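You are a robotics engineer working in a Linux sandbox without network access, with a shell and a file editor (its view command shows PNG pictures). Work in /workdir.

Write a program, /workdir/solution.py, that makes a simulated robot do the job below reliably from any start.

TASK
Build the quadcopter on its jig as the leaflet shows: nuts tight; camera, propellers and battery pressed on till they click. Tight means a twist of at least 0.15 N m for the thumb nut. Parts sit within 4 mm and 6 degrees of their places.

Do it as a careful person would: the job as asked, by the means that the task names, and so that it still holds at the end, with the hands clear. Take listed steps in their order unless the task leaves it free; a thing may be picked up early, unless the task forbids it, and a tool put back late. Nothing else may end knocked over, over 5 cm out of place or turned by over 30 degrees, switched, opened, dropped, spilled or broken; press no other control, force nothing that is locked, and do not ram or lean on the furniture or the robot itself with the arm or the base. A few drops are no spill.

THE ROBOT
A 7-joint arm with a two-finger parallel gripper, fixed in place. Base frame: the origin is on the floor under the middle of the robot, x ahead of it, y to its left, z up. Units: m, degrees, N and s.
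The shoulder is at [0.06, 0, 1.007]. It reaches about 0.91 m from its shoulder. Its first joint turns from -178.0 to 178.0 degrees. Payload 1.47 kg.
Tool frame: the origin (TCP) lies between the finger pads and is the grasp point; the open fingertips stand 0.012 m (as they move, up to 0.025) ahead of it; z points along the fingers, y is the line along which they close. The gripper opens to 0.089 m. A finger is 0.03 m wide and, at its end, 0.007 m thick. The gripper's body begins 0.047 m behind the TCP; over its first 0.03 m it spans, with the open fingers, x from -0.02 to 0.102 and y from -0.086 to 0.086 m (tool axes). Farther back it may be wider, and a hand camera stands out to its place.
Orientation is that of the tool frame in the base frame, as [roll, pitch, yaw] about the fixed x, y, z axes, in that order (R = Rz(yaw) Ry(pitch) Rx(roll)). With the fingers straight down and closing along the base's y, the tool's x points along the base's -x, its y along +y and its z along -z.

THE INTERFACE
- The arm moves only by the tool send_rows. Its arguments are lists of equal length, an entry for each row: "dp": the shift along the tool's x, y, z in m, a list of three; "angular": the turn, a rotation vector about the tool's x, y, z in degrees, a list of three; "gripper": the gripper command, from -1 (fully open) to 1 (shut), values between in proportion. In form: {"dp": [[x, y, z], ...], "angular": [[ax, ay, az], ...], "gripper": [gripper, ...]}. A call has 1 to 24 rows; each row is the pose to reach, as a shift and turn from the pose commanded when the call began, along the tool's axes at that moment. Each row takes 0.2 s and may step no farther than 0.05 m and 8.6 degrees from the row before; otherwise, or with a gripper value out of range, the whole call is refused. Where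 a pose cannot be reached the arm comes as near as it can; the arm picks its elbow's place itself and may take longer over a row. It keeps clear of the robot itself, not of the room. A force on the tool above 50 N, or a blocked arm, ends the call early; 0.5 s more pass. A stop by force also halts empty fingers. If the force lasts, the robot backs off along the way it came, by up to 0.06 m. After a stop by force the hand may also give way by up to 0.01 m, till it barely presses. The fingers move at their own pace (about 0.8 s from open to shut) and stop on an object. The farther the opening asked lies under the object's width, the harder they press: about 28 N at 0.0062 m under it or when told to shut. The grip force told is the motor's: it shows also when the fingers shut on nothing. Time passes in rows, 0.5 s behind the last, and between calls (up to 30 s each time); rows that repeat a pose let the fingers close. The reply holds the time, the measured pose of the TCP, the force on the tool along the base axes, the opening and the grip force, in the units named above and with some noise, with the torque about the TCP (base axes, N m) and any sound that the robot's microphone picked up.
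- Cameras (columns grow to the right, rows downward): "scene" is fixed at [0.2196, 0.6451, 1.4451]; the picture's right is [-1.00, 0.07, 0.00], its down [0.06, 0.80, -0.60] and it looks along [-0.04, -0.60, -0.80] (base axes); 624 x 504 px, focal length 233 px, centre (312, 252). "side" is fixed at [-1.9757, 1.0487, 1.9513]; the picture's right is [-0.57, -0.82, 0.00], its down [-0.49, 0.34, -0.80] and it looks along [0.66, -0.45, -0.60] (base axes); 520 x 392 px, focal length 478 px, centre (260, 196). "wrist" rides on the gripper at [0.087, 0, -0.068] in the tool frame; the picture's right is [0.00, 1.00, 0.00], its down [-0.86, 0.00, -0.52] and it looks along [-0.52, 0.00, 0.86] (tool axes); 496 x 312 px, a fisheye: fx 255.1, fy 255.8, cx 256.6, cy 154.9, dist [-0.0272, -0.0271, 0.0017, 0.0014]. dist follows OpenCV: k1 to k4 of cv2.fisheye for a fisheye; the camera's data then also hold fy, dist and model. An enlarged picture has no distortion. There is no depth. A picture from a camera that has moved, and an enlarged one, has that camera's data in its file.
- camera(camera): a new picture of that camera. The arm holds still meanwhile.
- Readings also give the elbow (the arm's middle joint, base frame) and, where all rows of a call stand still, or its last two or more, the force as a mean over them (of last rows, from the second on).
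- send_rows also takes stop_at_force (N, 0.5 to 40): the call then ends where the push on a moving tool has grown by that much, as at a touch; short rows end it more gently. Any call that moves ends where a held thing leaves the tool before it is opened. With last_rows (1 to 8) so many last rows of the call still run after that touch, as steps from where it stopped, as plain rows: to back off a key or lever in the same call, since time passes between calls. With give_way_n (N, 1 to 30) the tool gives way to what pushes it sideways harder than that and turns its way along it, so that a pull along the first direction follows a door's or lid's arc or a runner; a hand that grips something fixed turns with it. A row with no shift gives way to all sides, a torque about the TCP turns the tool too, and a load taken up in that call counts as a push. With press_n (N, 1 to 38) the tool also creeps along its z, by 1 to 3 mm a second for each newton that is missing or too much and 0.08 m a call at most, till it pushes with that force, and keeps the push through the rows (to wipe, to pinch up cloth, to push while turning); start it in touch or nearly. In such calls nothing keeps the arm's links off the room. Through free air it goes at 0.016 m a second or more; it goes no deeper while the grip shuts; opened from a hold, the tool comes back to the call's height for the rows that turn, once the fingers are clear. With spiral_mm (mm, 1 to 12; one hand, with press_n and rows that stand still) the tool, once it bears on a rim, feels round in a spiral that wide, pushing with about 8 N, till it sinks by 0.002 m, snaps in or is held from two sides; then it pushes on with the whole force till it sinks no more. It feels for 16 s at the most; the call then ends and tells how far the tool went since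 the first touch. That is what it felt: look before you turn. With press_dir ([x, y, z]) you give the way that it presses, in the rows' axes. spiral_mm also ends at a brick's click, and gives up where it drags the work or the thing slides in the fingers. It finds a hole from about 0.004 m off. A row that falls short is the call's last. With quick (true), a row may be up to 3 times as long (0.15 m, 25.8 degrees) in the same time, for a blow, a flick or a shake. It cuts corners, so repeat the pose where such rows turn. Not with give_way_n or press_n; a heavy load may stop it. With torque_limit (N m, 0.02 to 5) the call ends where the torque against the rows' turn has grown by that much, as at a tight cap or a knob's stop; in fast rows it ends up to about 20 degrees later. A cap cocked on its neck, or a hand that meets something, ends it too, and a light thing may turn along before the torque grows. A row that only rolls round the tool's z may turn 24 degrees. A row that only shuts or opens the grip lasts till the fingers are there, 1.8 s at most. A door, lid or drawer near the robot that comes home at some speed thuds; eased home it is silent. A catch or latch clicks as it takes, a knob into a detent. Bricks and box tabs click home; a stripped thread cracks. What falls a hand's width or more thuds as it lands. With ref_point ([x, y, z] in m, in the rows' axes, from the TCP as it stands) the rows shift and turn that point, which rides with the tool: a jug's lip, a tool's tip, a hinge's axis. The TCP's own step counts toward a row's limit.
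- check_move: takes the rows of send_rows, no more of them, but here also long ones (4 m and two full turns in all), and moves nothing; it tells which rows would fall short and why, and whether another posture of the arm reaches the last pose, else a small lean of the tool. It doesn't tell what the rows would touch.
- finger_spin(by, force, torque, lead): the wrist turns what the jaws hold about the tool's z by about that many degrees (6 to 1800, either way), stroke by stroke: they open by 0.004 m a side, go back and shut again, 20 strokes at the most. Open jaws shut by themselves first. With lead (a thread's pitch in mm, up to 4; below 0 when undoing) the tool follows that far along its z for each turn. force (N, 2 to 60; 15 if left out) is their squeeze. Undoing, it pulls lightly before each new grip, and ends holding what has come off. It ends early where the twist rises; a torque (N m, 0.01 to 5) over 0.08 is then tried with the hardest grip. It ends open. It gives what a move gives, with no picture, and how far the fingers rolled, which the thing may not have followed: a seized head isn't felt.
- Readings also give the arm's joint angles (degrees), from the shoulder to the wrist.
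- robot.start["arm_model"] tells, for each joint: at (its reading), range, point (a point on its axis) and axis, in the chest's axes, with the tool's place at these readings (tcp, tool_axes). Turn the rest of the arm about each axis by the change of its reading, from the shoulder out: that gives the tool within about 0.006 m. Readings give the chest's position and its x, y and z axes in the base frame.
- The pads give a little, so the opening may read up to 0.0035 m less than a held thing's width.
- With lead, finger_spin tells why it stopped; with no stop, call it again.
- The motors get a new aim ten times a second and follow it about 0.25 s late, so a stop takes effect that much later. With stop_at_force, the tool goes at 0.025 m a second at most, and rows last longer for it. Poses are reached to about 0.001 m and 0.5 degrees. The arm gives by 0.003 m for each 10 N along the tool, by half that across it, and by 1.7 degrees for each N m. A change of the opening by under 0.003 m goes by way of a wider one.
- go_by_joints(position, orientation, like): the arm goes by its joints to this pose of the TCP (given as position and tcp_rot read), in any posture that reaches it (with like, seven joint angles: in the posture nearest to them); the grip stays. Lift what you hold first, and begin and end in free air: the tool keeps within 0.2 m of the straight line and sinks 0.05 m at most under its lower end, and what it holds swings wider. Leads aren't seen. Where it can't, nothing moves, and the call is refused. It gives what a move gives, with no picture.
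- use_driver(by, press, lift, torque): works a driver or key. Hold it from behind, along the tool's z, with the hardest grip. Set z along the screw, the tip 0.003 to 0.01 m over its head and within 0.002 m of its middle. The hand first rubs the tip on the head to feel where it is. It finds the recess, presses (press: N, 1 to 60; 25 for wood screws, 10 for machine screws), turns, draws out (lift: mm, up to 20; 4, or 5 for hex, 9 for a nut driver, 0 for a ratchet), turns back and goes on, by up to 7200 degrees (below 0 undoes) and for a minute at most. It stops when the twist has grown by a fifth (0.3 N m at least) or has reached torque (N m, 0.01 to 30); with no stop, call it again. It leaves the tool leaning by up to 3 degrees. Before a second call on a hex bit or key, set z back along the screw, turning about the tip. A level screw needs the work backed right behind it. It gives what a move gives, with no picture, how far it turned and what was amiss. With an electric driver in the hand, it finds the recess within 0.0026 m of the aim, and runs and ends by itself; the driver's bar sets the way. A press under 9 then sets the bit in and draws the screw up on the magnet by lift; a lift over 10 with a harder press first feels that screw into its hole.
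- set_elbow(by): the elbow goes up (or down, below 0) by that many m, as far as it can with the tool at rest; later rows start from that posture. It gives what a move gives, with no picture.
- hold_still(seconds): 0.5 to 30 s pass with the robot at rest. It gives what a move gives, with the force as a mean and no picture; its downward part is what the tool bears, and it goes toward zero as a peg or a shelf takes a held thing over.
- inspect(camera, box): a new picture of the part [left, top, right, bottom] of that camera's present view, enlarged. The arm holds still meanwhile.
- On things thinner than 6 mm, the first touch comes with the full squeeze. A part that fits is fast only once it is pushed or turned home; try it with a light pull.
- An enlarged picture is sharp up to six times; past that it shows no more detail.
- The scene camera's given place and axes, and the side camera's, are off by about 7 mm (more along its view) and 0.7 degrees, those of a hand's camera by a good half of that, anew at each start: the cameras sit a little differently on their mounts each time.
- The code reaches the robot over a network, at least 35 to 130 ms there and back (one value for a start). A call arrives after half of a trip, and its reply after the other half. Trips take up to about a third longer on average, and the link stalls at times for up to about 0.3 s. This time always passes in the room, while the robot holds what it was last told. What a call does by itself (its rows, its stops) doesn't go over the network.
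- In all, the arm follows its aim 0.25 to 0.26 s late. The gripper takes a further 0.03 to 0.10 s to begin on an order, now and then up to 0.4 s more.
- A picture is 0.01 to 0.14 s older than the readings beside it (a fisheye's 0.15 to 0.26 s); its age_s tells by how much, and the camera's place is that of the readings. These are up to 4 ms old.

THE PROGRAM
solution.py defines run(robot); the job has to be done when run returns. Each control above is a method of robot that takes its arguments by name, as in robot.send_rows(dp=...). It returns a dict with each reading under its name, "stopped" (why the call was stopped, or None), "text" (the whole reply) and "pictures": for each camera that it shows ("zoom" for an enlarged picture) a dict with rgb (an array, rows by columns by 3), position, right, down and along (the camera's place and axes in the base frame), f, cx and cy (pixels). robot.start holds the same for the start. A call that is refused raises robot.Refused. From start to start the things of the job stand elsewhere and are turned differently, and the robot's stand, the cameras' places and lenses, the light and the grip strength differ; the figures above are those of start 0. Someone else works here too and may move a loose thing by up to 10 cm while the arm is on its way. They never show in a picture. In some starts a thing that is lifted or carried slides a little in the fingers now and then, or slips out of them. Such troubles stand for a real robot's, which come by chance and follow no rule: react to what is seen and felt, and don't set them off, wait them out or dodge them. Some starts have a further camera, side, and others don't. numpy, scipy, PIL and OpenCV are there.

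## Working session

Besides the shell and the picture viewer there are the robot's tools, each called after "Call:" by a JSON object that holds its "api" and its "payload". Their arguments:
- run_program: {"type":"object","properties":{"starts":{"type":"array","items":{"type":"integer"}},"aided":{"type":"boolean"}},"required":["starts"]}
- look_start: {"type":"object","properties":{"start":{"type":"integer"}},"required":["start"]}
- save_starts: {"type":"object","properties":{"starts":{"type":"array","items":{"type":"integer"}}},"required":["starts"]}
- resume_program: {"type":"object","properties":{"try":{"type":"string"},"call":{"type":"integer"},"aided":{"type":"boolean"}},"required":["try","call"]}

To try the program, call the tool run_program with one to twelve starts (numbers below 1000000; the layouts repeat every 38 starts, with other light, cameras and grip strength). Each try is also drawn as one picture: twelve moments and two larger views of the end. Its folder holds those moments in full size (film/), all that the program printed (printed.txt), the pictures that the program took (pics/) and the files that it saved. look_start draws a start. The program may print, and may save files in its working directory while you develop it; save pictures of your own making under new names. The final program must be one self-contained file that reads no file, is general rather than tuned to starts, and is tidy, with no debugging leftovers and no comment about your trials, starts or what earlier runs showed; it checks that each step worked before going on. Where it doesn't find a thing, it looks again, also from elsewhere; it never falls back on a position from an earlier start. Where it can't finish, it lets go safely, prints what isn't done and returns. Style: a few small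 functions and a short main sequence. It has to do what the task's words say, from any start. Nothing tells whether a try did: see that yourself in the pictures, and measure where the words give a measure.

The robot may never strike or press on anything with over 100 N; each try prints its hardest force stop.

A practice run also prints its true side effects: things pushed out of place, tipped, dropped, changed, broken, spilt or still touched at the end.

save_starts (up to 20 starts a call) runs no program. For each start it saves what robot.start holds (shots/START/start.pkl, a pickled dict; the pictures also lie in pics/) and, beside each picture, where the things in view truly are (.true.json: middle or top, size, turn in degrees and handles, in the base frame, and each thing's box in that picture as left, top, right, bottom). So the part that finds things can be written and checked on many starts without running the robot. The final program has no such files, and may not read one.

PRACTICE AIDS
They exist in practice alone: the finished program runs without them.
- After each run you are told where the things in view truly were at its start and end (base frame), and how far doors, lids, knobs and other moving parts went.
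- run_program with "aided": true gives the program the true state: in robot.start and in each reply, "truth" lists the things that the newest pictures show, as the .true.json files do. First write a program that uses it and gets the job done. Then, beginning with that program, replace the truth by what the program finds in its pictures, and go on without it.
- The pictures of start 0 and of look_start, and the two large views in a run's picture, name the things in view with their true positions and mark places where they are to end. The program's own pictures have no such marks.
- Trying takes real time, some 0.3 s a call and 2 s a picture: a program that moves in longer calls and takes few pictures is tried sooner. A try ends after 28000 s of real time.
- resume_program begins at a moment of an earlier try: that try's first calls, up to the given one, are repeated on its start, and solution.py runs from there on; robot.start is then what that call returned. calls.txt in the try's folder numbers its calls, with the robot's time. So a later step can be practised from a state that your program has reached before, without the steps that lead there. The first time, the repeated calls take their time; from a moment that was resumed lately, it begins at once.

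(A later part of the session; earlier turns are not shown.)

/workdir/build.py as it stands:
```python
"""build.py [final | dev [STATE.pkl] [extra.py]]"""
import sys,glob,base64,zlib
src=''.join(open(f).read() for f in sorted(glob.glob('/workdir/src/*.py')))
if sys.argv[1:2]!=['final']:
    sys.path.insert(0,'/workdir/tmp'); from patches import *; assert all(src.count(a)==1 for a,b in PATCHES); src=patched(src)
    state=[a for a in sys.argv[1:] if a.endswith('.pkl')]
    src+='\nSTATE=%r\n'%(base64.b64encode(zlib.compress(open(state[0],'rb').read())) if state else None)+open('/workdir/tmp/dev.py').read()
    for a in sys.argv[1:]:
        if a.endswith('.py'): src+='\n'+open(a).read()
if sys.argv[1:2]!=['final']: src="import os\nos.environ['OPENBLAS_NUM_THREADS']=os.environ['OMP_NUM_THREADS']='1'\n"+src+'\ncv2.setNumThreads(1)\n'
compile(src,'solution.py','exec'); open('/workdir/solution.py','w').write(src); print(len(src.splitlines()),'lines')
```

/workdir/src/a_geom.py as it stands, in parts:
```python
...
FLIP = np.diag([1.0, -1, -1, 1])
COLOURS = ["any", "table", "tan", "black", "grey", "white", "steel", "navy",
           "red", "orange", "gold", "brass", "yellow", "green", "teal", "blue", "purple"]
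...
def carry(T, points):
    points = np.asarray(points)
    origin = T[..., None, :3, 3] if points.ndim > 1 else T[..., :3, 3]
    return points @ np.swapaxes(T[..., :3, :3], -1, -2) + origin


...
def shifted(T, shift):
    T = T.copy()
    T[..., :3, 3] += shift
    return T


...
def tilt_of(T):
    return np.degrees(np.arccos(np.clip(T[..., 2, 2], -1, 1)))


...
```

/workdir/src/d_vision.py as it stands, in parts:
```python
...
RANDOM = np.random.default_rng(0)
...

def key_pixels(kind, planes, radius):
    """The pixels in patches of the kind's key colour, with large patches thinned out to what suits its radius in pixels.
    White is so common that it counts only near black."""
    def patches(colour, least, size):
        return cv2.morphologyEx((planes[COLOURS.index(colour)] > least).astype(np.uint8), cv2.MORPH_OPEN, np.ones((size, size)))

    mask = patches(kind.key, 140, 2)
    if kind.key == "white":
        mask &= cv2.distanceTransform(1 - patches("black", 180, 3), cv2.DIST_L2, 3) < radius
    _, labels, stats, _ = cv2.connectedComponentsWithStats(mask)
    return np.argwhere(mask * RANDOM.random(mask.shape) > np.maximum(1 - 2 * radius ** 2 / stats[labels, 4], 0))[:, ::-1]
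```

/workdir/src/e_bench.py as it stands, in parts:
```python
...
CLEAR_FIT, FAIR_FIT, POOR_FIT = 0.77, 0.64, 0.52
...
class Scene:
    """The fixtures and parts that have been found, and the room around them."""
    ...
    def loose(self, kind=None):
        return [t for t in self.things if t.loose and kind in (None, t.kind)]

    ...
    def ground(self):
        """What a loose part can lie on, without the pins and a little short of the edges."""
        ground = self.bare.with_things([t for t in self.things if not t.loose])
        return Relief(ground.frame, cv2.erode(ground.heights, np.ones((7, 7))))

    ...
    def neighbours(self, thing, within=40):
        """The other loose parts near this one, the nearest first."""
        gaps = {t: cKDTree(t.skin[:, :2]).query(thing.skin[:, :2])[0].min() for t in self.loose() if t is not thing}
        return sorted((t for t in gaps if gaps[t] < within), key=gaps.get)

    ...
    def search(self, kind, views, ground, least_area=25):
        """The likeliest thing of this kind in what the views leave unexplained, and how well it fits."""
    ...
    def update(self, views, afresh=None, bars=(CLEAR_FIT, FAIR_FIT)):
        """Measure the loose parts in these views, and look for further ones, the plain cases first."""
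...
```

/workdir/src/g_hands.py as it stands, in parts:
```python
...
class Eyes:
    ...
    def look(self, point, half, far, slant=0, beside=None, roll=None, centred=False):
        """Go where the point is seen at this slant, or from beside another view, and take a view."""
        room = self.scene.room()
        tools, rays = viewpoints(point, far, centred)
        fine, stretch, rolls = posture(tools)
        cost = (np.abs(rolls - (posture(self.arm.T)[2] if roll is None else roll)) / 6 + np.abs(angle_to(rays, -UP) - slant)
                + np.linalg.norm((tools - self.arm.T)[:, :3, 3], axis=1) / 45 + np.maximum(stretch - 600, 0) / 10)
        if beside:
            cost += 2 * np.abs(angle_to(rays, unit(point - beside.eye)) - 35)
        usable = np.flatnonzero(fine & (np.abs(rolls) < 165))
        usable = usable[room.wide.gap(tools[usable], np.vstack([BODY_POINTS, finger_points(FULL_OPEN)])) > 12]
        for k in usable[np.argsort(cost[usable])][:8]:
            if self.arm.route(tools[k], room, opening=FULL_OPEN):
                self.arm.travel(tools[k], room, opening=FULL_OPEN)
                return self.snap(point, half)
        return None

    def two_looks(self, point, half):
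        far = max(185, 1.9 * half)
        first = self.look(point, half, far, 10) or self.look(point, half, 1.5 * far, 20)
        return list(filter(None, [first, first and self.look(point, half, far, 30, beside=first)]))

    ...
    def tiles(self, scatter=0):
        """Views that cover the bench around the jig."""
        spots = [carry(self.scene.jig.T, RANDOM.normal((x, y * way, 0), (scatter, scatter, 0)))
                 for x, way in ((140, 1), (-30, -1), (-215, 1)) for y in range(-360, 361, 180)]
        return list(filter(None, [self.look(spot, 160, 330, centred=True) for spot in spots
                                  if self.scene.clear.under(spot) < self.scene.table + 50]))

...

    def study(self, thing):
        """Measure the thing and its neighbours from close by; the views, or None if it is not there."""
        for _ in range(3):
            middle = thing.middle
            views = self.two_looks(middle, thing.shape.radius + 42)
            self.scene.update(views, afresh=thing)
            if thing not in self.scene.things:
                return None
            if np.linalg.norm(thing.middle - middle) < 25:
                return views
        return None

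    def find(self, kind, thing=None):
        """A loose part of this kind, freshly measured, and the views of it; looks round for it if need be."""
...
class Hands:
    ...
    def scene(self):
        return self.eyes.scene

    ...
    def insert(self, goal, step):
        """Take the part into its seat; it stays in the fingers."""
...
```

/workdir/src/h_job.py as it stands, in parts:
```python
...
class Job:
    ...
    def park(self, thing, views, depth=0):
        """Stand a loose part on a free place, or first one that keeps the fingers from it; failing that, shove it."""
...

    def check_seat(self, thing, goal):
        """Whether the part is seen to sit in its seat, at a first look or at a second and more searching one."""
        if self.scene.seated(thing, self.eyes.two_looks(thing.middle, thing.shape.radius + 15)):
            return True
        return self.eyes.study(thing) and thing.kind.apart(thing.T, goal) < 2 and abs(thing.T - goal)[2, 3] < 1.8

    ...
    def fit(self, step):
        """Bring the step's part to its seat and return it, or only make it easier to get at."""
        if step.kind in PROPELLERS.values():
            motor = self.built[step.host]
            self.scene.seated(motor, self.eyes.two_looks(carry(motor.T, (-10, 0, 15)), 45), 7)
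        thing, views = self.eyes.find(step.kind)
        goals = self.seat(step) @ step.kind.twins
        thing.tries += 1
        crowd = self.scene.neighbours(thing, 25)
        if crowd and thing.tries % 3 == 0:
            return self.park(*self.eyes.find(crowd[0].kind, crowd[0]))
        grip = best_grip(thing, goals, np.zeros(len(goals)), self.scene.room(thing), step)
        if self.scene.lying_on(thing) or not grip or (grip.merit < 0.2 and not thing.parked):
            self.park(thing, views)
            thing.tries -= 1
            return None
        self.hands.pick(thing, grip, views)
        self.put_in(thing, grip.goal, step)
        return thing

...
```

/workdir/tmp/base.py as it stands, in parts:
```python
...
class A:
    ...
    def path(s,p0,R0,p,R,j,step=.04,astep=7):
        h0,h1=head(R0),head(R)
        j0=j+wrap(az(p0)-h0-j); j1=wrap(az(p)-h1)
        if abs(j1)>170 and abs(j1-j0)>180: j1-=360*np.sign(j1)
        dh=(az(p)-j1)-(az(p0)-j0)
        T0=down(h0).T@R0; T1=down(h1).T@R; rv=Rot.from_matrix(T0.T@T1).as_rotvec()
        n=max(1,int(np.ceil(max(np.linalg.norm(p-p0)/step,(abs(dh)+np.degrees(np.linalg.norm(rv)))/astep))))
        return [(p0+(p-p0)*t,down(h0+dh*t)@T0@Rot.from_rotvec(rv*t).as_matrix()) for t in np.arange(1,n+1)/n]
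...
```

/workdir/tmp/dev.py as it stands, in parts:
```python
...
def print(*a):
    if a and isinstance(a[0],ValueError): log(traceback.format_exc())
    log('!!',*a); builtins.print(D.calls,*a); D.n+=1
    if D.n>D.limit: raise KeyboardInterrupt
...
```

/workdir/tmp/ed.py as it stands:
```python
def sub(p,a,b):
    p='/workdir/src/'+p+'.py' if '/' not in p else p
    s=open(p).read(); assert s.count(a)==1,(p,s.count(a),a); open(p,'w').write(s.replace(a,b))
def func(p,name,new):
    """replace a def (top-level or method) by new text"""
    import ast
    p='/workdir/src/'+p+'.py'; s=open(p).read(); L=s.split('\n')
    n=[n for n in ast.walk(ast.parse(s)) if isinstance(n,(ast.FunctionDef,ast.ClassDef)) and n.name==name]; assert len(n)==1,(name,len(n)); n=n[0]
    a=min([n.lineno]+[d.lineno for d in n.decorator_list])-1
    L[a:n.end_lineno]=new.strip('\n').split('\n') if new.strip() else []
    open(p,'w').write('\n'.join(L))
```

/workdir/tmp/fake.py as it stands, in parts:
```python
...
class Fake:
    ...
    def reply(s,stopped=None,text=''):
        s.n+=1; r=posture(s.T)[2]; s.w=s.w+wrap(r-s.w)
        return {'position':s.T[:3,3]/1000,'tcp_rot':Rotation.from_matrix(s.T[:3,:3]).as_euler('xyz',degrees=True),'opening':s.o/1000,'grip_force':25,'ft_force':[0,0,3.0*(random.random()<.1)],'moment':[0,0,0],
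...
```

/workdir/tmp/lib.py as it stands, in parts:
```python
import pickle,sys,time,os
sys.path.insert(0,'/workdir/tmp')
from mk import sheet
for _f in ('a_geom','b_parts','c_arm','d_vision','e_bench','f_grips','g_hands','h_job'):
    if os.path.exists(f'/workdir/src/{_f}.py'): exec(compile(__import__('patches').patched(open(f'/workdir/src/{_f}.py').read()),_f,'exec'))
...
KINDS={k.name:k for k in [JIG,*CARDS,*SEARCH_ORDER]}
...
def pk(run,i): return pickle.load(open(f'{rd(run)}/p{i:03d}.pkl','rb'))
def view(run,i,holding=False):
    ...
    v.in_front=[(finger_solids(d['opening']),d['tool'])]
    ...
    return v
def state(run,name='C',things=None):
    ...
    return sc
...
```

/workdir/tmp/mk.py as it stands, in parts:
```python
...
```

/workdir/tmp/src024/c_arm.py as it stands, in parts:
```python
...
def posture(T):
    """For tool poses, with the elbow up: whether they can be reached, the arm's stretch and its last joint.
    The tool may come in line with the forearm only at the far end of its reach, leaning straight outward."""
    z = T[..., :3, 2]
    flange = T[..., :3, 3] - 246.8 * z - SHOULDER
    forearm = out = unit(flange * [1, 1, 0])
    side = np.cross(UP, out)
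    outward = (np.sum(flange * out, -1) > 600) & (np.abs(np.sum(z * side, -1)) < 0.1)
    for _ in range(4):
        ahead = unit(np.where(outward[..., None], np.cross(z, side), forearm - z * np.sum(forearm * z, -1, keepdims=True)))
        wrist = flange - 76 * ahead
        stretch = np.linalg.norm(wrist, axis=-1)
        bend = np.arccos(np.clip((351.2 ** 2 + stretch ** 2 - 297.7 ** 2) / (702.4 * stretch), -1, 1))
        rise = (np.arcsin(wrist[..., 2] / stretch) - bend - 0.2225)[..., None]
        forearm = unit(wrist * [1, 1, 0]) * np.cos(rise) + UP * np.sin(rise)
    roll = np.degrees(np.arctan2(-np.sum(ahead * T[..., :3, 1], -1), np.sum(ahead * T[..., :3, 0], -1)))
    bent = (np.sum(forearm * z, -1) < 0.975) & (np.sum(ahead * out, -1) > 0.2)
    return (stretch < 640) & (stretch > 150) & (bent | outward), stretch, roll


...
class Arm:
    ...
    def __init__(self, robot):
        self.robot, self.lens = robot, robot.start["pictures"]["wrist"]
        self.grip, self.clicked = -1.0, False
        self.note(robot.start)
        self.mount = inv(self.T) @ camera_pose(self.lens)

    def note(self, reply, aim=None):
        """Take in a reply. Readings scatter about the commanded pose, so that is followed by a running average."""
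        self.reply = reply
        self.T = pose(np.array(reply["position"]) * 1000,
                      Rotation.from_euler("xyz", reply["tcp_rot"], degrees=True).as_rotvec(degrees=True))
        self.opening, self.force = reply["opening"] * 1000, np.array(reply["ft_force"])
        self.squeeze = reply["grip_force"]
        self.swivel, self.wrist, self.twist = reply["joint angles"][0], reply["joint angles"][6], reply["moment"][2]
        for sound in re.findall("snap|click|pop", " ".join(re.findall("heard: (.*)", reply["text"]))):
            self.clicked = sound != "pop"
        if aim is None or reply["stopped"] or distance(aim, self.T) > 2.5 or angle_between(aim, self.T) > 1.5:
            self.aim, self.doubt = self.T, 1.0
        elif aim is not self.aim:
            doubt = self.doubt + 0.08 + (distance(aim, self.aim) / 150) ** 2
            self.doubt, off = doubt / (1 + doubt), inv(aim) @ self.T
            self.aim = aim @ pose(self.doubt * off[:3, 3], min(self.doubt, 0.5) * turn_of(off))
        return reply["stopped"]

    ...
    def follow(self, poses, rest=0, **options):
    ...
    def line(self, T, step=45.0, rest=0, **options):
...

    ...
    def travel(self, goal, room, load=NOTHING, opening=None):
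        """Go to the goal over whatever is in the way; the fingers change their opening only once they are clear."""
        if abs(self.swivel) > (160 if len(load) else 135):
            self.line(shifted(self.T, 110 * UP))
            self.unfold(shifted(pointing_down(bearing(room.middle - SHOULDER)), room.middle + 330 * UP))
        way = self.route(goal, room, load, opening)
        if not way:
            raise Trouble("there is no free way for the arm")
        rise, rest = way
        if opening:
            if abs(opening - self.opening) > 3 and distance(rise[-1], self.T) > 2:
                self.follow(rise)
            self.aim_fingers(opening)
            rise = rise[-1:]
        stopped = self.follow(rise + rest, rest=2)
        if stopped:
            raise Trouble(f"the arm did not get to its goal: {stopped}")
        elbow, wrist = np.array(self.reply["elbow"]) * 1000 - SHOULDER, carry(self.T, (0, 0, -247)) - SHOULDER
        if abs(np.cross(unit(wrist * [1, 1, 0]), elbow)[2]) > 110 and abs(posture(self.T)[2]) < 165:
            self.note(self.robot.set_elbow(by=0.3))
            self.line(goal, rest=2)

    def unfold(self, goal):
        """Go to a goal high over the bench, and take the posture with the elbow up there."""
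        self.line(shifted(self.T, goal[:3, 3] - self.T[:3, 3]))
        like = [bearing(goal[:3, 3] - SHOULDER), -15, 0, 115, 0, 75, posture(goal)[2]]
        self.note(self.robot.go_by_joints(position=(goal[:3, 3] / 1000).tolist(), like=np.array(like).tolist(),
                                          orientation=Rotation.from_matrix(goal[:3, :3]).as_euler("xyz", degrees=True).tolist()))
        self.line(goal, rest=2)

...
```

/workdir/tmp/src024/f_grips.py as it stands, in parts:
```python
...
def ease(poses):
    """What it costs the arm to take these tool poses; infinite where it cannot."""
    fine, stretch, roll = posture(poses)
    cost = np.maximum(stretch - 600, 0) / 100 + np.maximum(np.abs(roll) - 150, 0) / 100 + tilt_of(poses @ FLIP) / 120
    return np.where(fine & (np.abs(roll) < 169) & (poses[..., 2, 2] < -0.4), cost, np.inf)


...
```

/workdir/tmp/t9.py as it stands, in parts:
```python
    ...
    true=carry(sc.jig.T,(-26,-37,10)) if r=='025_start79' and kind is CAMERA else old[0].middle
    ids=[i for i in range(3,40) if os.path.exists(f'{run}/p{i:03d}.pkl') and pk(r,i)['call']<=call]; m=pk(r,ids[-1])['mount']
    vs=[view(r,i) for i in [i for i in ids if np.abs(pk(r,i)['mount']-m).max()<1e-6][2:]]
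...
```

```bash
cd /workdir && grep -h '!!' runs/02[0-9]*/out.txt | cut -c15- | sed 's/^ *//' | sort | uniq -c | sort -rn | head -30
python - <<'E'
import sys; sys.path.insert(0,'tmp')
from ed import *
sub('c_arm',"    return (stretch < 640) & (stretch > 150) & (bent | outward), stretch, roll",
"    unfolded = (stretch > 150) & (np.linalg.norm(flange, axis=-1) > 220)\n    return (stretch < 640) & unfolded & (bent | outward), stretch, roll")
sub('c_arm',"self.grip, self.clicked = -1.0, False","self.grip, self.clicked, self.stuck = -1.0, False, False")
sub('c_arm','''        self.swivel, self.wrist, self.twist = reply["joint angles"][0], reply["joint angles"][6], reply["moment"][2]''',
'''        self.joints, self.wrist, self.twist = reply["joint angles"], reply["joint angles"][6], reply["moment"][2]''')
sub('c_arm','''        if abs(self.swivel) > (160 if len(load) else 135):
''','''        if self.stuck or abs(self.joints[0]) > (160 if len(load) else 135) or abs(self.joints[4]) > 125:
''')
sub('c_arm','''        stopped = self.follow(rise + rest, rest=2)
        if stopped:
''','''        stopped = self.follow(rise + rest, rest=2)
        self.stuck = bool(stopped) and "reach" in stopped
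        if stopped:
''')
sub('c_arm','''        self.line(shifted(self.T, goal[:3, 3] - self.T[:3, 3]))
        like''','''        self.stuck = False
        self.line(shifted(self.T, goal[:3, 3] - self.T[:3, 3]))
        like''')
sub('g_hands',"/ 45 + np.maximum(stretch - 600, 0) / 10)","/ 45 + np.maximum(stretch - 600, 0) / 10\n                + np.maximum(240 - stretch, 0) / 4)")
sub('f_grips',"    cost = np.maximum(stretch - 600, 0) / 100 + np.maximum(np.abs(roll) - 150, 0) / 100 + tilt_of(poses @ FLIP) / 120",
"    cost = (np.maximum(np.abs(stretch - 415) - 185, 0) + np.maximum(np.abs(roll) - 150, 0)) / 100 + tilt_of(poses @ FLIP) / 120")
sub('g_hands','''    def study(self, thing):''','''    def take_stock(self):
        """Find anew the parts that have not been handled yet, first on the jig: one may have been taken for another."""
        close, wide = self.two_looks(self.scene.jig.middle, 130), self.tiles(20)
        self.scene.things = [t for t in self.scene.things if not t.loose or t.tries or t.parked]
        self.scene.update(close, bars=[CLEAR_FIT])
        self.scene.update(wide)

    def study(self, thing):''')
sub('h_job','''        crowd = self.scene.neighbours(thing, 25)
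        if crowd and thing.tries % 3 == 0:
            return self.park(*self.eyes.find(crowd[0].kind, crowd[0]))
''','''        if thing.tries % 3 == 0:
            return self.make_room(thing)
''')
sub('h_job','''    def check_seat(self''','''    def make_room(self, thing):
        """After repeated failures with a part, look for what may have been overlooked, and park what crowds it."""
        self.eyes.take_stock()
        for other in self.scene.neighbours(thing, 25)[:1]:
            self.park(*self.eyes.find(other.kind, other))

    def check_seat(self''')
E
grep -n "swivel" src/*.py tmp/*.py; grep -h "STOP" runs/02[0-9]*/out.txt | sed 's/.*STOP //' | cut -c1-60 | sed 's/[0-9.]\+/N/g' | sort | uniq -c | sort -rn | head -20
```

```text
     16 the fingers cannot get at the yellow propeller
     16 the arm did not get to its goal: out of reach
     12 the battery is not in its seat
      7 the bottom plate does not go into its seat
      6 there is no free way for the arm
      5 the yellow motor arm slipped out of the fingers
      4 the yellow propeller slipped out of the fingers
      4 the yellow motor arm has moved
      4 the thumb nut slipped out of the fingers
      4 the red motor arm slipped out of the fingers
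      3 the yellow propeller has moved
      3 the thumb nut slid in the fingers
      3 the red motor arm has moved
      3 the battery has moved
      3 no yellow propeller was found
      2 the yellow propeller was not caught
      2 the sleeve slipped out of the fingers
      2 the fingers met something at the flight controller
      2 the fingers cannot get at the camera
      2 the clamp plate slipped out of the fingers
      2 the camera slid in the fingers
      2 the camera has moved
      2 the battery was not caught
      2 the battery slipped out of the fingers
      1 the yellow propeller does not go into its seat
      1 the top plate slid in the fingers
      1 the red propeller slipped out of the fingers
      1 the red propeller has moved
      1 the fingers met something at the thumb nut
      1 the fingers met something at the bottom plate
src/g_hands.py:242:        """Measure how the part sits between the fingers, where it may have slid or swivelled, and tell how far it slid."""
tmp/e22.py:47:sub('c_arm','''        self.swivel, self.wrist, self.twist = reply''','''        self.squeeze = reply["grip_force"]
tmp/e22.py:48:        self.swivel, self.wrist, self.twist = reply''')
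   1278 row N: touch 
    201 row N: touch heard: snap
    184 row N: the torque grew by the amount asked; the commanded po
     40 row N: the torque grew by the amount asked; the commanded p
     17 row N: the held thing left the tool; the commanded pose is n
     10 row N: the held thing left the tool; the commanded pose is 
      1 row N: touch heard: pop
```

```bash
cd /workdir && python - <<'E'
import sys; sys.path.insert(0,'tmp')
from ed import *
sub('c_arm','''self.stuck = bool(stopped) and "reach" in stopped''','''self.stuck = stopped == "out of reach"''')
E
for f in runs/02[0-9]*/out.txt; do echo "$f: $(grep -h '!!' $f | cut -c15- | sed 's/^ *//; s/the //g' | sort | uniq -c | awk '{$1=$1};1' | tr '\n' ';')"; done | cut -c6-230
(python tmp/t9.py 0 camera > tmp/o0.txt 2>&1 & python tmp/t9.py 1 camera > tmp/o1.txt 2>&1; wait); cat tmp/o0.txt tmp/o1.txt
```

```text
020_start0/out.txt: 1 battery has moved;1 battery is not in its seat;1 sleeve slipped out of fingers;1 yellow propeller slipped out of fingers;
020_start1/out.txt: 1 clamp plate has moved;
020_start12/out.txt: 
020_start18/out.txt: 1 battery is not in its seat;1 camera has moved;
020_start4/out.txt: 1 battery has moved;2 battery was not caught;1 camera slid in fingers;
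020_start5/out.txt: 1 thumb nut slipped out of fingers;1 yellow motor arm has moved;
020_start6/out.txt: 1 red motor arm has moved;1 thumb nut slid in fingers;
020_start7/out.txt: 
021_start40/out.txt: 1 bottom plate slipped out of fingers;
021_start41/out.txt: 
021_start43/out.txt: 1 fingers met something at thumb nut;1 thumb nut slipped out of fingers;
021_start46/out.txt: 1 not done: yellow propeller, red propeller, red propeller, yellow propeller, battery, tightening nuts;
021_start47/out.txt: 2 yellow motor arm slipped out of fingers;1 yellow propeller slipped out of fingers;
021_start48/out.txt: 1 camera has moved;
021_start49/out.txt: 1 fingers cannot get at yellow propeller;2 fingers met something at flight controller;3 no yellow propeller was found;3 there is no free way for arm;1 yellow propeller was not caught;
021_start51/out.txt: 1 clamp plate slipped out of fingers;2 fingers cannot get at camera;2 red motor arm slipped out of fingers;1 yellow motor arm slipped out of fingers;1 yellow propeller has moved;
021_start53/out.txt: 10 battery is not in its seat;1 battery slipped out of fingers;
021_start57/out.txt: 1 fingers cannot get at sleeve;
022_start41/out.txt: 
022_start53/out.txt: 
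023_start20/out.txt: 1 clamp plate slipped out of fingers;1 red motor arm slipped out of fingers;
023_start21/out.txt: 1 sleeve slipped out of fingers;1 yellow propeller slipped out of fingers;
023_start22/out.txt: 1 yellow propeller has moved;
023_start23/out.txt: 1 there is no free way for arm;1 yellow motor arm has moved;
023_start24/out.txt: 1 there is no free way for arm;
023_start25/out.txt: 1 no thumb nut was found;1 red propeller has moved;1 thumb nut slid in fingers;
023_start26/out.txt: 14 fingers cannot get at yellow propeller;1 red propeller slipped out of fingers;1 thumb nut slid in fingers;1 yellow motor arm has moved;
023_start27/out.txt: 1 camera slipped out of fingers;
023_start84/out.txt: 1 there is no free way for arm;
023_start85/out.txt: 1 red motor arm has moved;1 yellow propeller does not go into its seat;
024_start26/out.txt: 
024_start49/out.txt: 
024_start64/out.txt: 
025_start102/out.txt: 1 red motor arm has moved;1 thumb nut slipped out of fingers;1 yellow motor arm slipped out of fingers;
025_start76/out.txt: 1 camera slid in fingers;1 red motor arm slipped out of fingers;
025_start77/out.txt: 1 yellow propeller was not caught;
025_start78/out.txt: 1 yellow motor arm has moved;1 yellow motor arm slipped out of fingers;
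025_start79/out.txt: 7 bottom plate does not go into its seat;
025_start80/out.txt: 1 battery has moved;1 battery slipped out of fingers;1 thumb nut slipped out of fingers;1 top plate slid in fingers;
025_start89/out.txt: 
025_start90/out.txt: 16 arm did not get to its goal: out of reach;1 yellow propeller has moved;
025_start91/out.txt: 1 yellow propeller slipped out of fingers;
025_start92/out.txt: 1 fingers cannot get at yellow propeller;1 fingers met something at bottom plate;
020_start0 [-187.  270.] 0.93 0.93 0.93 3.7s
020_start12 [166.  20.] 1.06 1.06 1.06 2.3s
020_start4 [-60. 425.] 1.03 1.03 1.03 2.0s
020_start6 [153.  88.] 1.00 1.00 1.00 3.0s
021_start40 [-44. 131.] 0.96 0.96 0.96 3.3s
021_start43 [161.  62.] 0.95 0.95 0.95 2.9s
021_start47 [-176.  235.] 0.96 0.96 0.96 2.9s
021_start49 [18. 56.] 0.91 0.91 0.90 3.9s
021_start53 [211. 153.] 1.05 1.05 1.05 1.7s
023_start20 [-143.   21.] 1.04 1.04 1.04 1.9s
023_start22 [148.  13.] 1.07 1.07 1.07 1.8s
023_start24 [-21. 421.] 1.05 0.99 0.99 2.7s
023_start26 [ 22. 310.] 0.86 0.86 0.86 4.0s
023_start84 [-58. 155.] 0.96 0.96 0.97 3.2s
025_start102 [ 21. 310.] 0.95 0.95 0.95 3.4s
025_start77 [-35.  77.] 0.91 0.90 0.91 2.5s
025_start79 [-26. -37.] 0.89 0.86 0.86 2.7s
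025_start89 [-104.   75.] 0.89 0.89 0.81 3.2s
025_start91 [211. 153.] 0.95 0.96 0.95 1.9s
020_start1 [-35.  77.] 0.98 0.98 0.98 2.8s
020_start18 [149.  23.] 1.06 1.06 1.06 2.0s
020_start5 [160.  62.] 0.94 0.94 0.94 3.1s
020_start7 [183. 286.] 0.94 0.94 0.94 3.1s
021_start41 [-25. -37.] 0.99 0.98 0.98 2.4s
021_start46 [-59. 155.] 0.98 0.98 0.98 2.7s
021_start48 [-104.  412.] 0.96 0.96 0.96 3.1s
021_start51 [-256.  -33.] X0.93 X0.93 X0.93 3.9s
021_start57 [201. 185.] 1.04 1.04 1.04 2.1s
023_start21 [-151.  226.] 0.95 0.95 0.95 4.2s
023_start23 [115. 387.] X0.58 0.85 0.68 2.5s
023_start25 [-21. 402.] 1.02 1.04 1.02 1.9s
023_start27 [169. 411.] 1.04 1.04 1.04 1.8s
023_start85 [-176.  236.] 0.98 0.98 0.98 3.5s
025_start76 [-187.  270.] 1.00 1.00 1.00 2.5s
025_start78 [-45. 131.] 0.95 0.95 0.95 2.9s
025_start80 [-59. 426.] 1.05 1.05 1.05 1.7s
025_start90 [193. 403.] 1.04 1.04 1.04 2.1s
025_start92 [-30. 407.] 1.04 1.04 1.04 2.6s
```

```bash
cd /workdir && cat > tmp/t10.py <<'E'
import sys,glob,re; sys.path.insert(0,'/workdir/tmp')
import lib
from lib import *
cv2.setNumThreads(1); kind=KINDS['camera']
G=Scene.search.__globals__
def mk(least,mul,size):
    def key_pixels(kind, planes, radius):
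        def patches(colour, least, size):
            return cv2.morphologyEx((planes[COLOURS.index(colour)] > least).astype(np.uint8), cv2.MORPH_OPEN, np.ones((size, size)))
        mask = patches(kind.key, 140, 2)
        if kind.key == "white":
            mask &= cv2.distanceTransform(1 - patches("black", least, size), cv2.DIST_L2, 3) < radius*mul
        _, labels, stats, _ = cv2.connectedComponentsWithStats(mask)
        return np.argwhere(mask * RANDOM.random(mask.shape) > np.maximum(1 - 2 * radius ** 2 / stats[labels, 4], 0))[:, ::-1]
    return key_pixels
for r in sys.argv[1:]:
    run='runs/'+r
    sc=state(r,'C'); call=sc.st['call']; old=sc.loose(kind); sc.things=[t for t in sc.things if t not in old]
    true=carry(sc.jig.T,(-26,-37,10)) if r=='025_start79' else old[0].middle
    ids=[i for i in range(3,40) if os.path.exists(f'{run}/p{i:03d}.pkl') and pk(r,i)['call']<=call]; m=pk(r,ids[-1])['mount']
    vs=[view(r,i) for i in [i for i in ids if np.abs(pk(r,i)['mount']-m).max()<1e-6][2:]]
    for v in (180,1,3),(140,1,3),(140,1.3,3),(110,1,3),(140,1,2):
        G['key_pixels']=mk(*v)
        res=[sc.search(kind,vs,sc.ground()) for _ in range(6)]
        print(r,v,' '.join('%s%.2f'%('' if t and np.linalg.norm((t.middle-true)[:2])<10 else 'X',f) for t,f in res),flush=True)
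E
(python tmp/t10.py 023_start23 025_start89 > tmp/o0.txt 2>&1 & python tmp/t10.py 025_start79 021_start41 > tmp/o1.txt 2>&1; wait); cat tmp/o0.txt tmp/o1.txt
```

```text
023_start23 (180, 1, 3) X0.57 0.66 0.65 0.69 0.86 0.85
023_start23 (140, 1, 3) 0.68 0.68 0.77 0.86 X0.57 0.69
023_start23 (140, 1.3, 3) 0.78 0.86 0.78 0.66 X0.80 0.68
023_start23 (110, 1, 3) X0.59 X0.74 X0.60 0.69 0.84 0.79
023_start23 (140, 1, 2) 0.69 0.69 X0.58 0.79 0.82 0.63
025_start89 (180, 1, 3) 0.81 0.81 0.89 0.89 0.89 0.89
025_start89 (140, 1, 3) 0.89 0.89 0.89 0.89 0.89 0.89
025_start89 (140, 1.3, 3) 0.89 0.89 0.89 0.89 0.89 0.89
025_start89 (110, 1, 3) 0.89 0.89 0.89 0.89 0.89 0.89
025_start89 (140, 1, 2) 0.89 0.89 0.89 0.89 0.81 0.89
025_start79 (180, 1, 3) 0.90 0.86 0.86 0.86 0.86 0.86
025_start79 (140, 1, 3) 0.86 0.86 0.86 0.90 0.86 0.90
025_start79 (140, 1.3, 3) 0.84 0.90 0.89 0.86 0.90 0.86
025_start79 (110, 1, 3) 0.86 0.86 0.86 0.86 0.90 0.86
025_start79 (140, 1, 2) 0.90 0.86 0.86 0.86 0.90 X0.82
021_start41 (180, 1, 3) 0.92 0.92 0.92 0.92 0.92 0.92
021_start41 (140, 1, 3) 0.98 0.92 0.92 0.92 0.92 0.92
021_start41 (140, 1.3, 3) 0.92 0.98 0.92 0.92 0.92 0.92
021_start41 (110, 1, 3) 0.92 0.98 0.92 0.98 0.92 0.98
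021_start41 (140, 1, 2) 0.98 0.92 0.92 0.92 0.98 0.92
```

```bash
cd /workdir && python - <<'E'
import sys; sys.path.insert(0,'tmp')
from ed import *
sub('d_vision','''    def patches(colour, least, size):
        return cv2.morphologyEx((planes[COLOURS.index(colour)] > least).astype(np.uint8), cv2.MORPH_OPEN, np.ones((size, size)))

    mask = patches(kind.key, 140, 2)''','''    def patches(colour, size):
        return cv2.morphologyEx((planes[COLOURS.index(colour)] > 140).astype(np.uint8), cv2.MORPH_OPEN, np.ones((size, size)))

    mask = patches(kind.key, 2)''')
sub('d_vision','patches("black", 180, 3)','patches("black", 3)')
E
grep -v "  \. " runs/025_start92/out.txt | grep -B8 -A14 "cannot get at" | cut -c1-170; echo; grep -v "  \. " runs/025_start92/out.txt | grep -B6 -A8 "met something" | cut -c1-170; python build.py && (timeout 500 python tmp/fake.py 025_start76 1 0.05 | tail -3)
```

```text
 709 1223.2 TIGHT True
 709 1223.2 ==== STEP 14 yellow propeller real 1732 cpu 75 mem 562
 713 1229.3 check yellow motor arm True 0.70 0.76 [0.5  0.99 0.28] [ 0.  -0.   0.4] 146 
 717 1234.8 find yellow propeller fit1.06 at[-133. -310.   -4.] t0  [147, 148]
 717 1234.8 SHOVE yellow propeller fit1.06 at[-133. -310.   -4.] t0  [ 45.88 -47.44   0.  ] (np.float64(-159.22397113105535), array([29.17, -7.38,  0.  ]))
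 720 1246.0    left 0.5
 728 1262.9 check yellow motor arm True 0.73 0.73 [ 0.06 -0.12  0.71] [-0.  -0.   0.1] 150 
 732 1268.8 find yellow propeller fit0.97 at[-119. -271.   -4.] t0  [151, 152]
 732 1268.8 !! the fingers cannot get at the yellow propeller
 736 1277.4 check yellow motor arm True 0.73 0.72 [0.1  0.1  0.46] [ 0.  -0.  -0.1] 154 
 740 1284.3 find yellow propeller fit1.03 at[ 174. -357.   -3.] t6  [155, 156]
 740 1284.3 pick yellow propeller w14 m0.53 drop0.0 pitch6 roll0 tip[-0.2  0.   5.8] to [-66. -77.  35.]
 742 1289.2 confirm True 157 [-0.19 -0.27  0.56] [0.2 0.4 0.1]
 745 1294.9    left 0.5
 749 1301.0 held 158 0.17  | 0.87 d[0.1 0.  0.1] r[-0.3  0.4 -0.2] | 0.88 d[0.1 0.  0.2] r[-1.4  0.6 -0. ] 
 754 1309.5    left 2.4
 754 1309.5 lowered True 0.8
 754 1309.5 inserted [ 0.11 -0.41  0.83] [-0.1 -0.1  0.2]
 757 1313.0 BUILT yellow propeller [ 0. -0.  0.] [0. 0. 0.] 
 757 1313.0 ==== STEP 15 red propeller real 1830 cpu 82 mem 562
 761 1320.0 check red motor arm True 0.66 0.68 [-0.93  0.33  0.6 ] [ 0.  -0.  -0.2] 160 
 765 1326.9 find red propeller fit1.06 at[152.  39.  -4.] t0  [161, 162]
 765 1326.9 pick red propeller w14 m1.20 drop0.0 pitch0 roll0 tip[0.  0.  1.8] to [-67.  75.  35.]

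  95  182.8    left 2.5
  98  186.3 parked red propeller fit1.01 at[152.  40.  -4.] t0 
 103  193.7 find bottom plate fit0.96 at[-101.  116.   28.] t9  [38, 39]
 103  193.7 pick bottom plate w58 m1.09 drop0.0 pitch12 roll-0 tip[12.1 -0.  -3.7] to [0. 0. 9.]
 106  203.5 confirm True 40 [ 0.02 -0.2  -0.22] [-0.  -0.   0.1]
 109  209.0    left 3.2
 110  210.0 !! the fingers met something at the bottom plate
 115  217.8 find bottom plate fit0.95 at[-101.  116.   27.] t9  [41, 42]
 115  217.8 pick bottom plate w58 m1.18 drop0.0 pitch6 roll0 tip[-7.4 -0.  -4. ] to [0. 0. 9.]
 117  221.1 confirm True 43 [ 0.01 -0.11 -0.01] [-0.  0. -0.]
 120  226.5    left -0.2
 124  234.7 held 44 0.19  | 0.69 d[-0.1 -0.  -0.2] r[-0.1 -0.2  0. ] | 0.70 d[-0.1 -0.  -0.2] r[-0.1 -0.2  0. ] 
 129  240.8    left 5.0
 131  246.7 rub (1.6,) [-0.5 -0.7 -1.8]
 132  248.3    left 1.5
2190 lines
the fingers met something at the battery
pick battery w30 m1.10 drop0.0 pitch20 roll0 tip[ 0.2 -0.  11.5]
calls 622 time 1151.9000000000003
```

```bash
cd /workdir && cat tmp/vs.py | head -20; python tmp/vs.py 025_start92 "[147,148,151,152]" 4 450; grep -v "  \. " runs/025_start92/out.txt | grep -A40 "STEP 17" | cut -c1-170
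```

```text
import sys,cv2
sys.path.insert(0,'/workdir/tmp')
from mk import sheet
ims=[cv2.imread('/workdir/runs/%s/v%03d.jpg'%(sys.argv[1],i))[...,::-1] for i in eval(sys.argv[2])]
sheet(ims,cols=int(sys.argv[3]) if len(sys.argv)>3 else 3,size=int(sys.argv[4]) if len(sys.argv)>4 else None)
 808 1398.8 ==== STEP 17 yellow propeller real 1925 cpu 86 mem 562
 812 1404.8 check yellow motor arm True 0.64 0.65 [-0.65 -0.33  0.1 ] [ 0.  -0.   0.1] 172 
 816 1411.7 find yellow propeller fit0.97 at[-119. -271.   -4.] t2  [173, 174]
 816 1411.7 SHOVE yellow propeller fit0.97 at[-119. -271.   -4.] t2  [ 58.1  -31.32   0.  ] (np.float64(-18.130191874369924), array([22.19, -7.31,  0.  ]))
 819 1421.5    left 1.6
 827 1438.9 check yellow motor arm True 0.71 0.70 [ 0.15 -0.29 -0.3 ] [ 0. -0.  0.] 176 
 831 1445.8 find yellow propeller fit1.01 at[-144. -217.   -3.] t1  [177, 178]
 831 1445.8 pick yellow propeller w14 m-0.51 drop1.0 pitch0 roll15 tip[0.  0.1 3.8] to [ -16. -164.   -3.]
 833 1449.8 confirm True 179 [ 0.21 -0.   -0.08] [-0.3 -1.4 -0.4]
 836 1455.3    left 0.5
 840 1461.6 held 180 0.29  | 0.83 d[-0.2  0.1 -0.2] r[-0.2 -1.3 -0.6] | 0.83 d[-0.8  0.  -0.2] r[-1.9 -0.8 -0.7] 
 841 1464.7    left 3.5
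 844 1468.2 parked yellow propeller fit1.01 at[ -16. -164.    1.] t0 
 849 1476.0 check yellow motor arm True 0.72 0.72 [ 0.09 -0.12  0.49] [-0.  -0.   0.1] 182 
 853 1482.6 find yellow propeller fit1.05 at[ -17. -164.    2.] t0  [183, 184]
 853 1482.6 pick yellow propeller w14 m1.34 drop0.0 pitch0 roll0 tip[0.  0.  1.8] to [65. 76. 34.]
 855 1487.6 confirm True 185 [0.01 0.07 0.06] [ 0.4 -0.3  0.1]
 858 1493.0    left 0.1
 863 1502.0 held 186 0.10  | 0.80 d[-0.1  0.1 -0. ] r[-0.2  0.4 -0.3] | 0.82 d[-2.2  0.1  1.8] r[-1.4  0.  -0.2] 
 868 1510.8    left 2.1
 868 1510.8 lowered True 0.5
 868 1510.8 inserted [-0.19  0.06  0.54] [0.  0.1 0.1]
 871 1514.2 BUILT yellow propeller [0. 0. 0.] [ 0. -0. -0.] 
 871 1514.2 ==== STEP 18 battery real 2061 cpu 93 mem 562
 875 1520.6 find battery fit0.97 at[ 96. 408.   7.] t6  [187, 188]
 875 1520.6 pick battery w30 m0.42 drop1.0 pitch28 roll-0 tip[ 2.8 -0.   6.7] to [ 80. 328.  -3.]
 879 1532.0 confirm True 189 [-0.02 -0.1  -0.04] [-0.4  0.1  0.1]
 882 1537.3    left -0.7
 886 1543.6 held 190 2.12  | 0.54 d[ 0.1  0.2 -0. ] r[0.4 0.5 0.1] | 0.67 d[ 2.  -0.   0.6] r[ 0.8  6.2 -0. ] 
 887 1546.4    left 5.0
 890 1549.9 parked battery fit0.97 at[ 80. 328.   9.] t0 
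 895 1558.0 find battery fit1.03 at[ 79. 329.  10.] t0  [191, 192]
 895 1558.0 pick battery w30 m1.34 drop0.0 pitch0 roll0 tip[0. 0. 6.] to [-1.  1. 49.]
 897 1561.4 confirm True 193 [-0.4   0.08  0.15] [ 0.3  0.6 -0.3]
 900 1566.7    left 0.2
 904 1572.8 held 194 0.11  | 0.73 d[-0.1  0.  -0. ] r[0.2 0.5 0.2] | 0.73 d[ 0.3 -0.  -0.5] r[ 0.2  1.1 -0.1] 
 909 1580.6    left 1.4
 909 1580.6 lowered True -0.1
 909 1580.6 inserted [-0.24  0.72 -0.11] [ 0.1 -0.1 -0.2]
 912 1584.5 BUILT battery [0. 0. 0.] [ 0.  0. -0.] 
 916 1590.0 final nut [ 0.32  0.05 -0.58] [-0.  0. -0.] 
```

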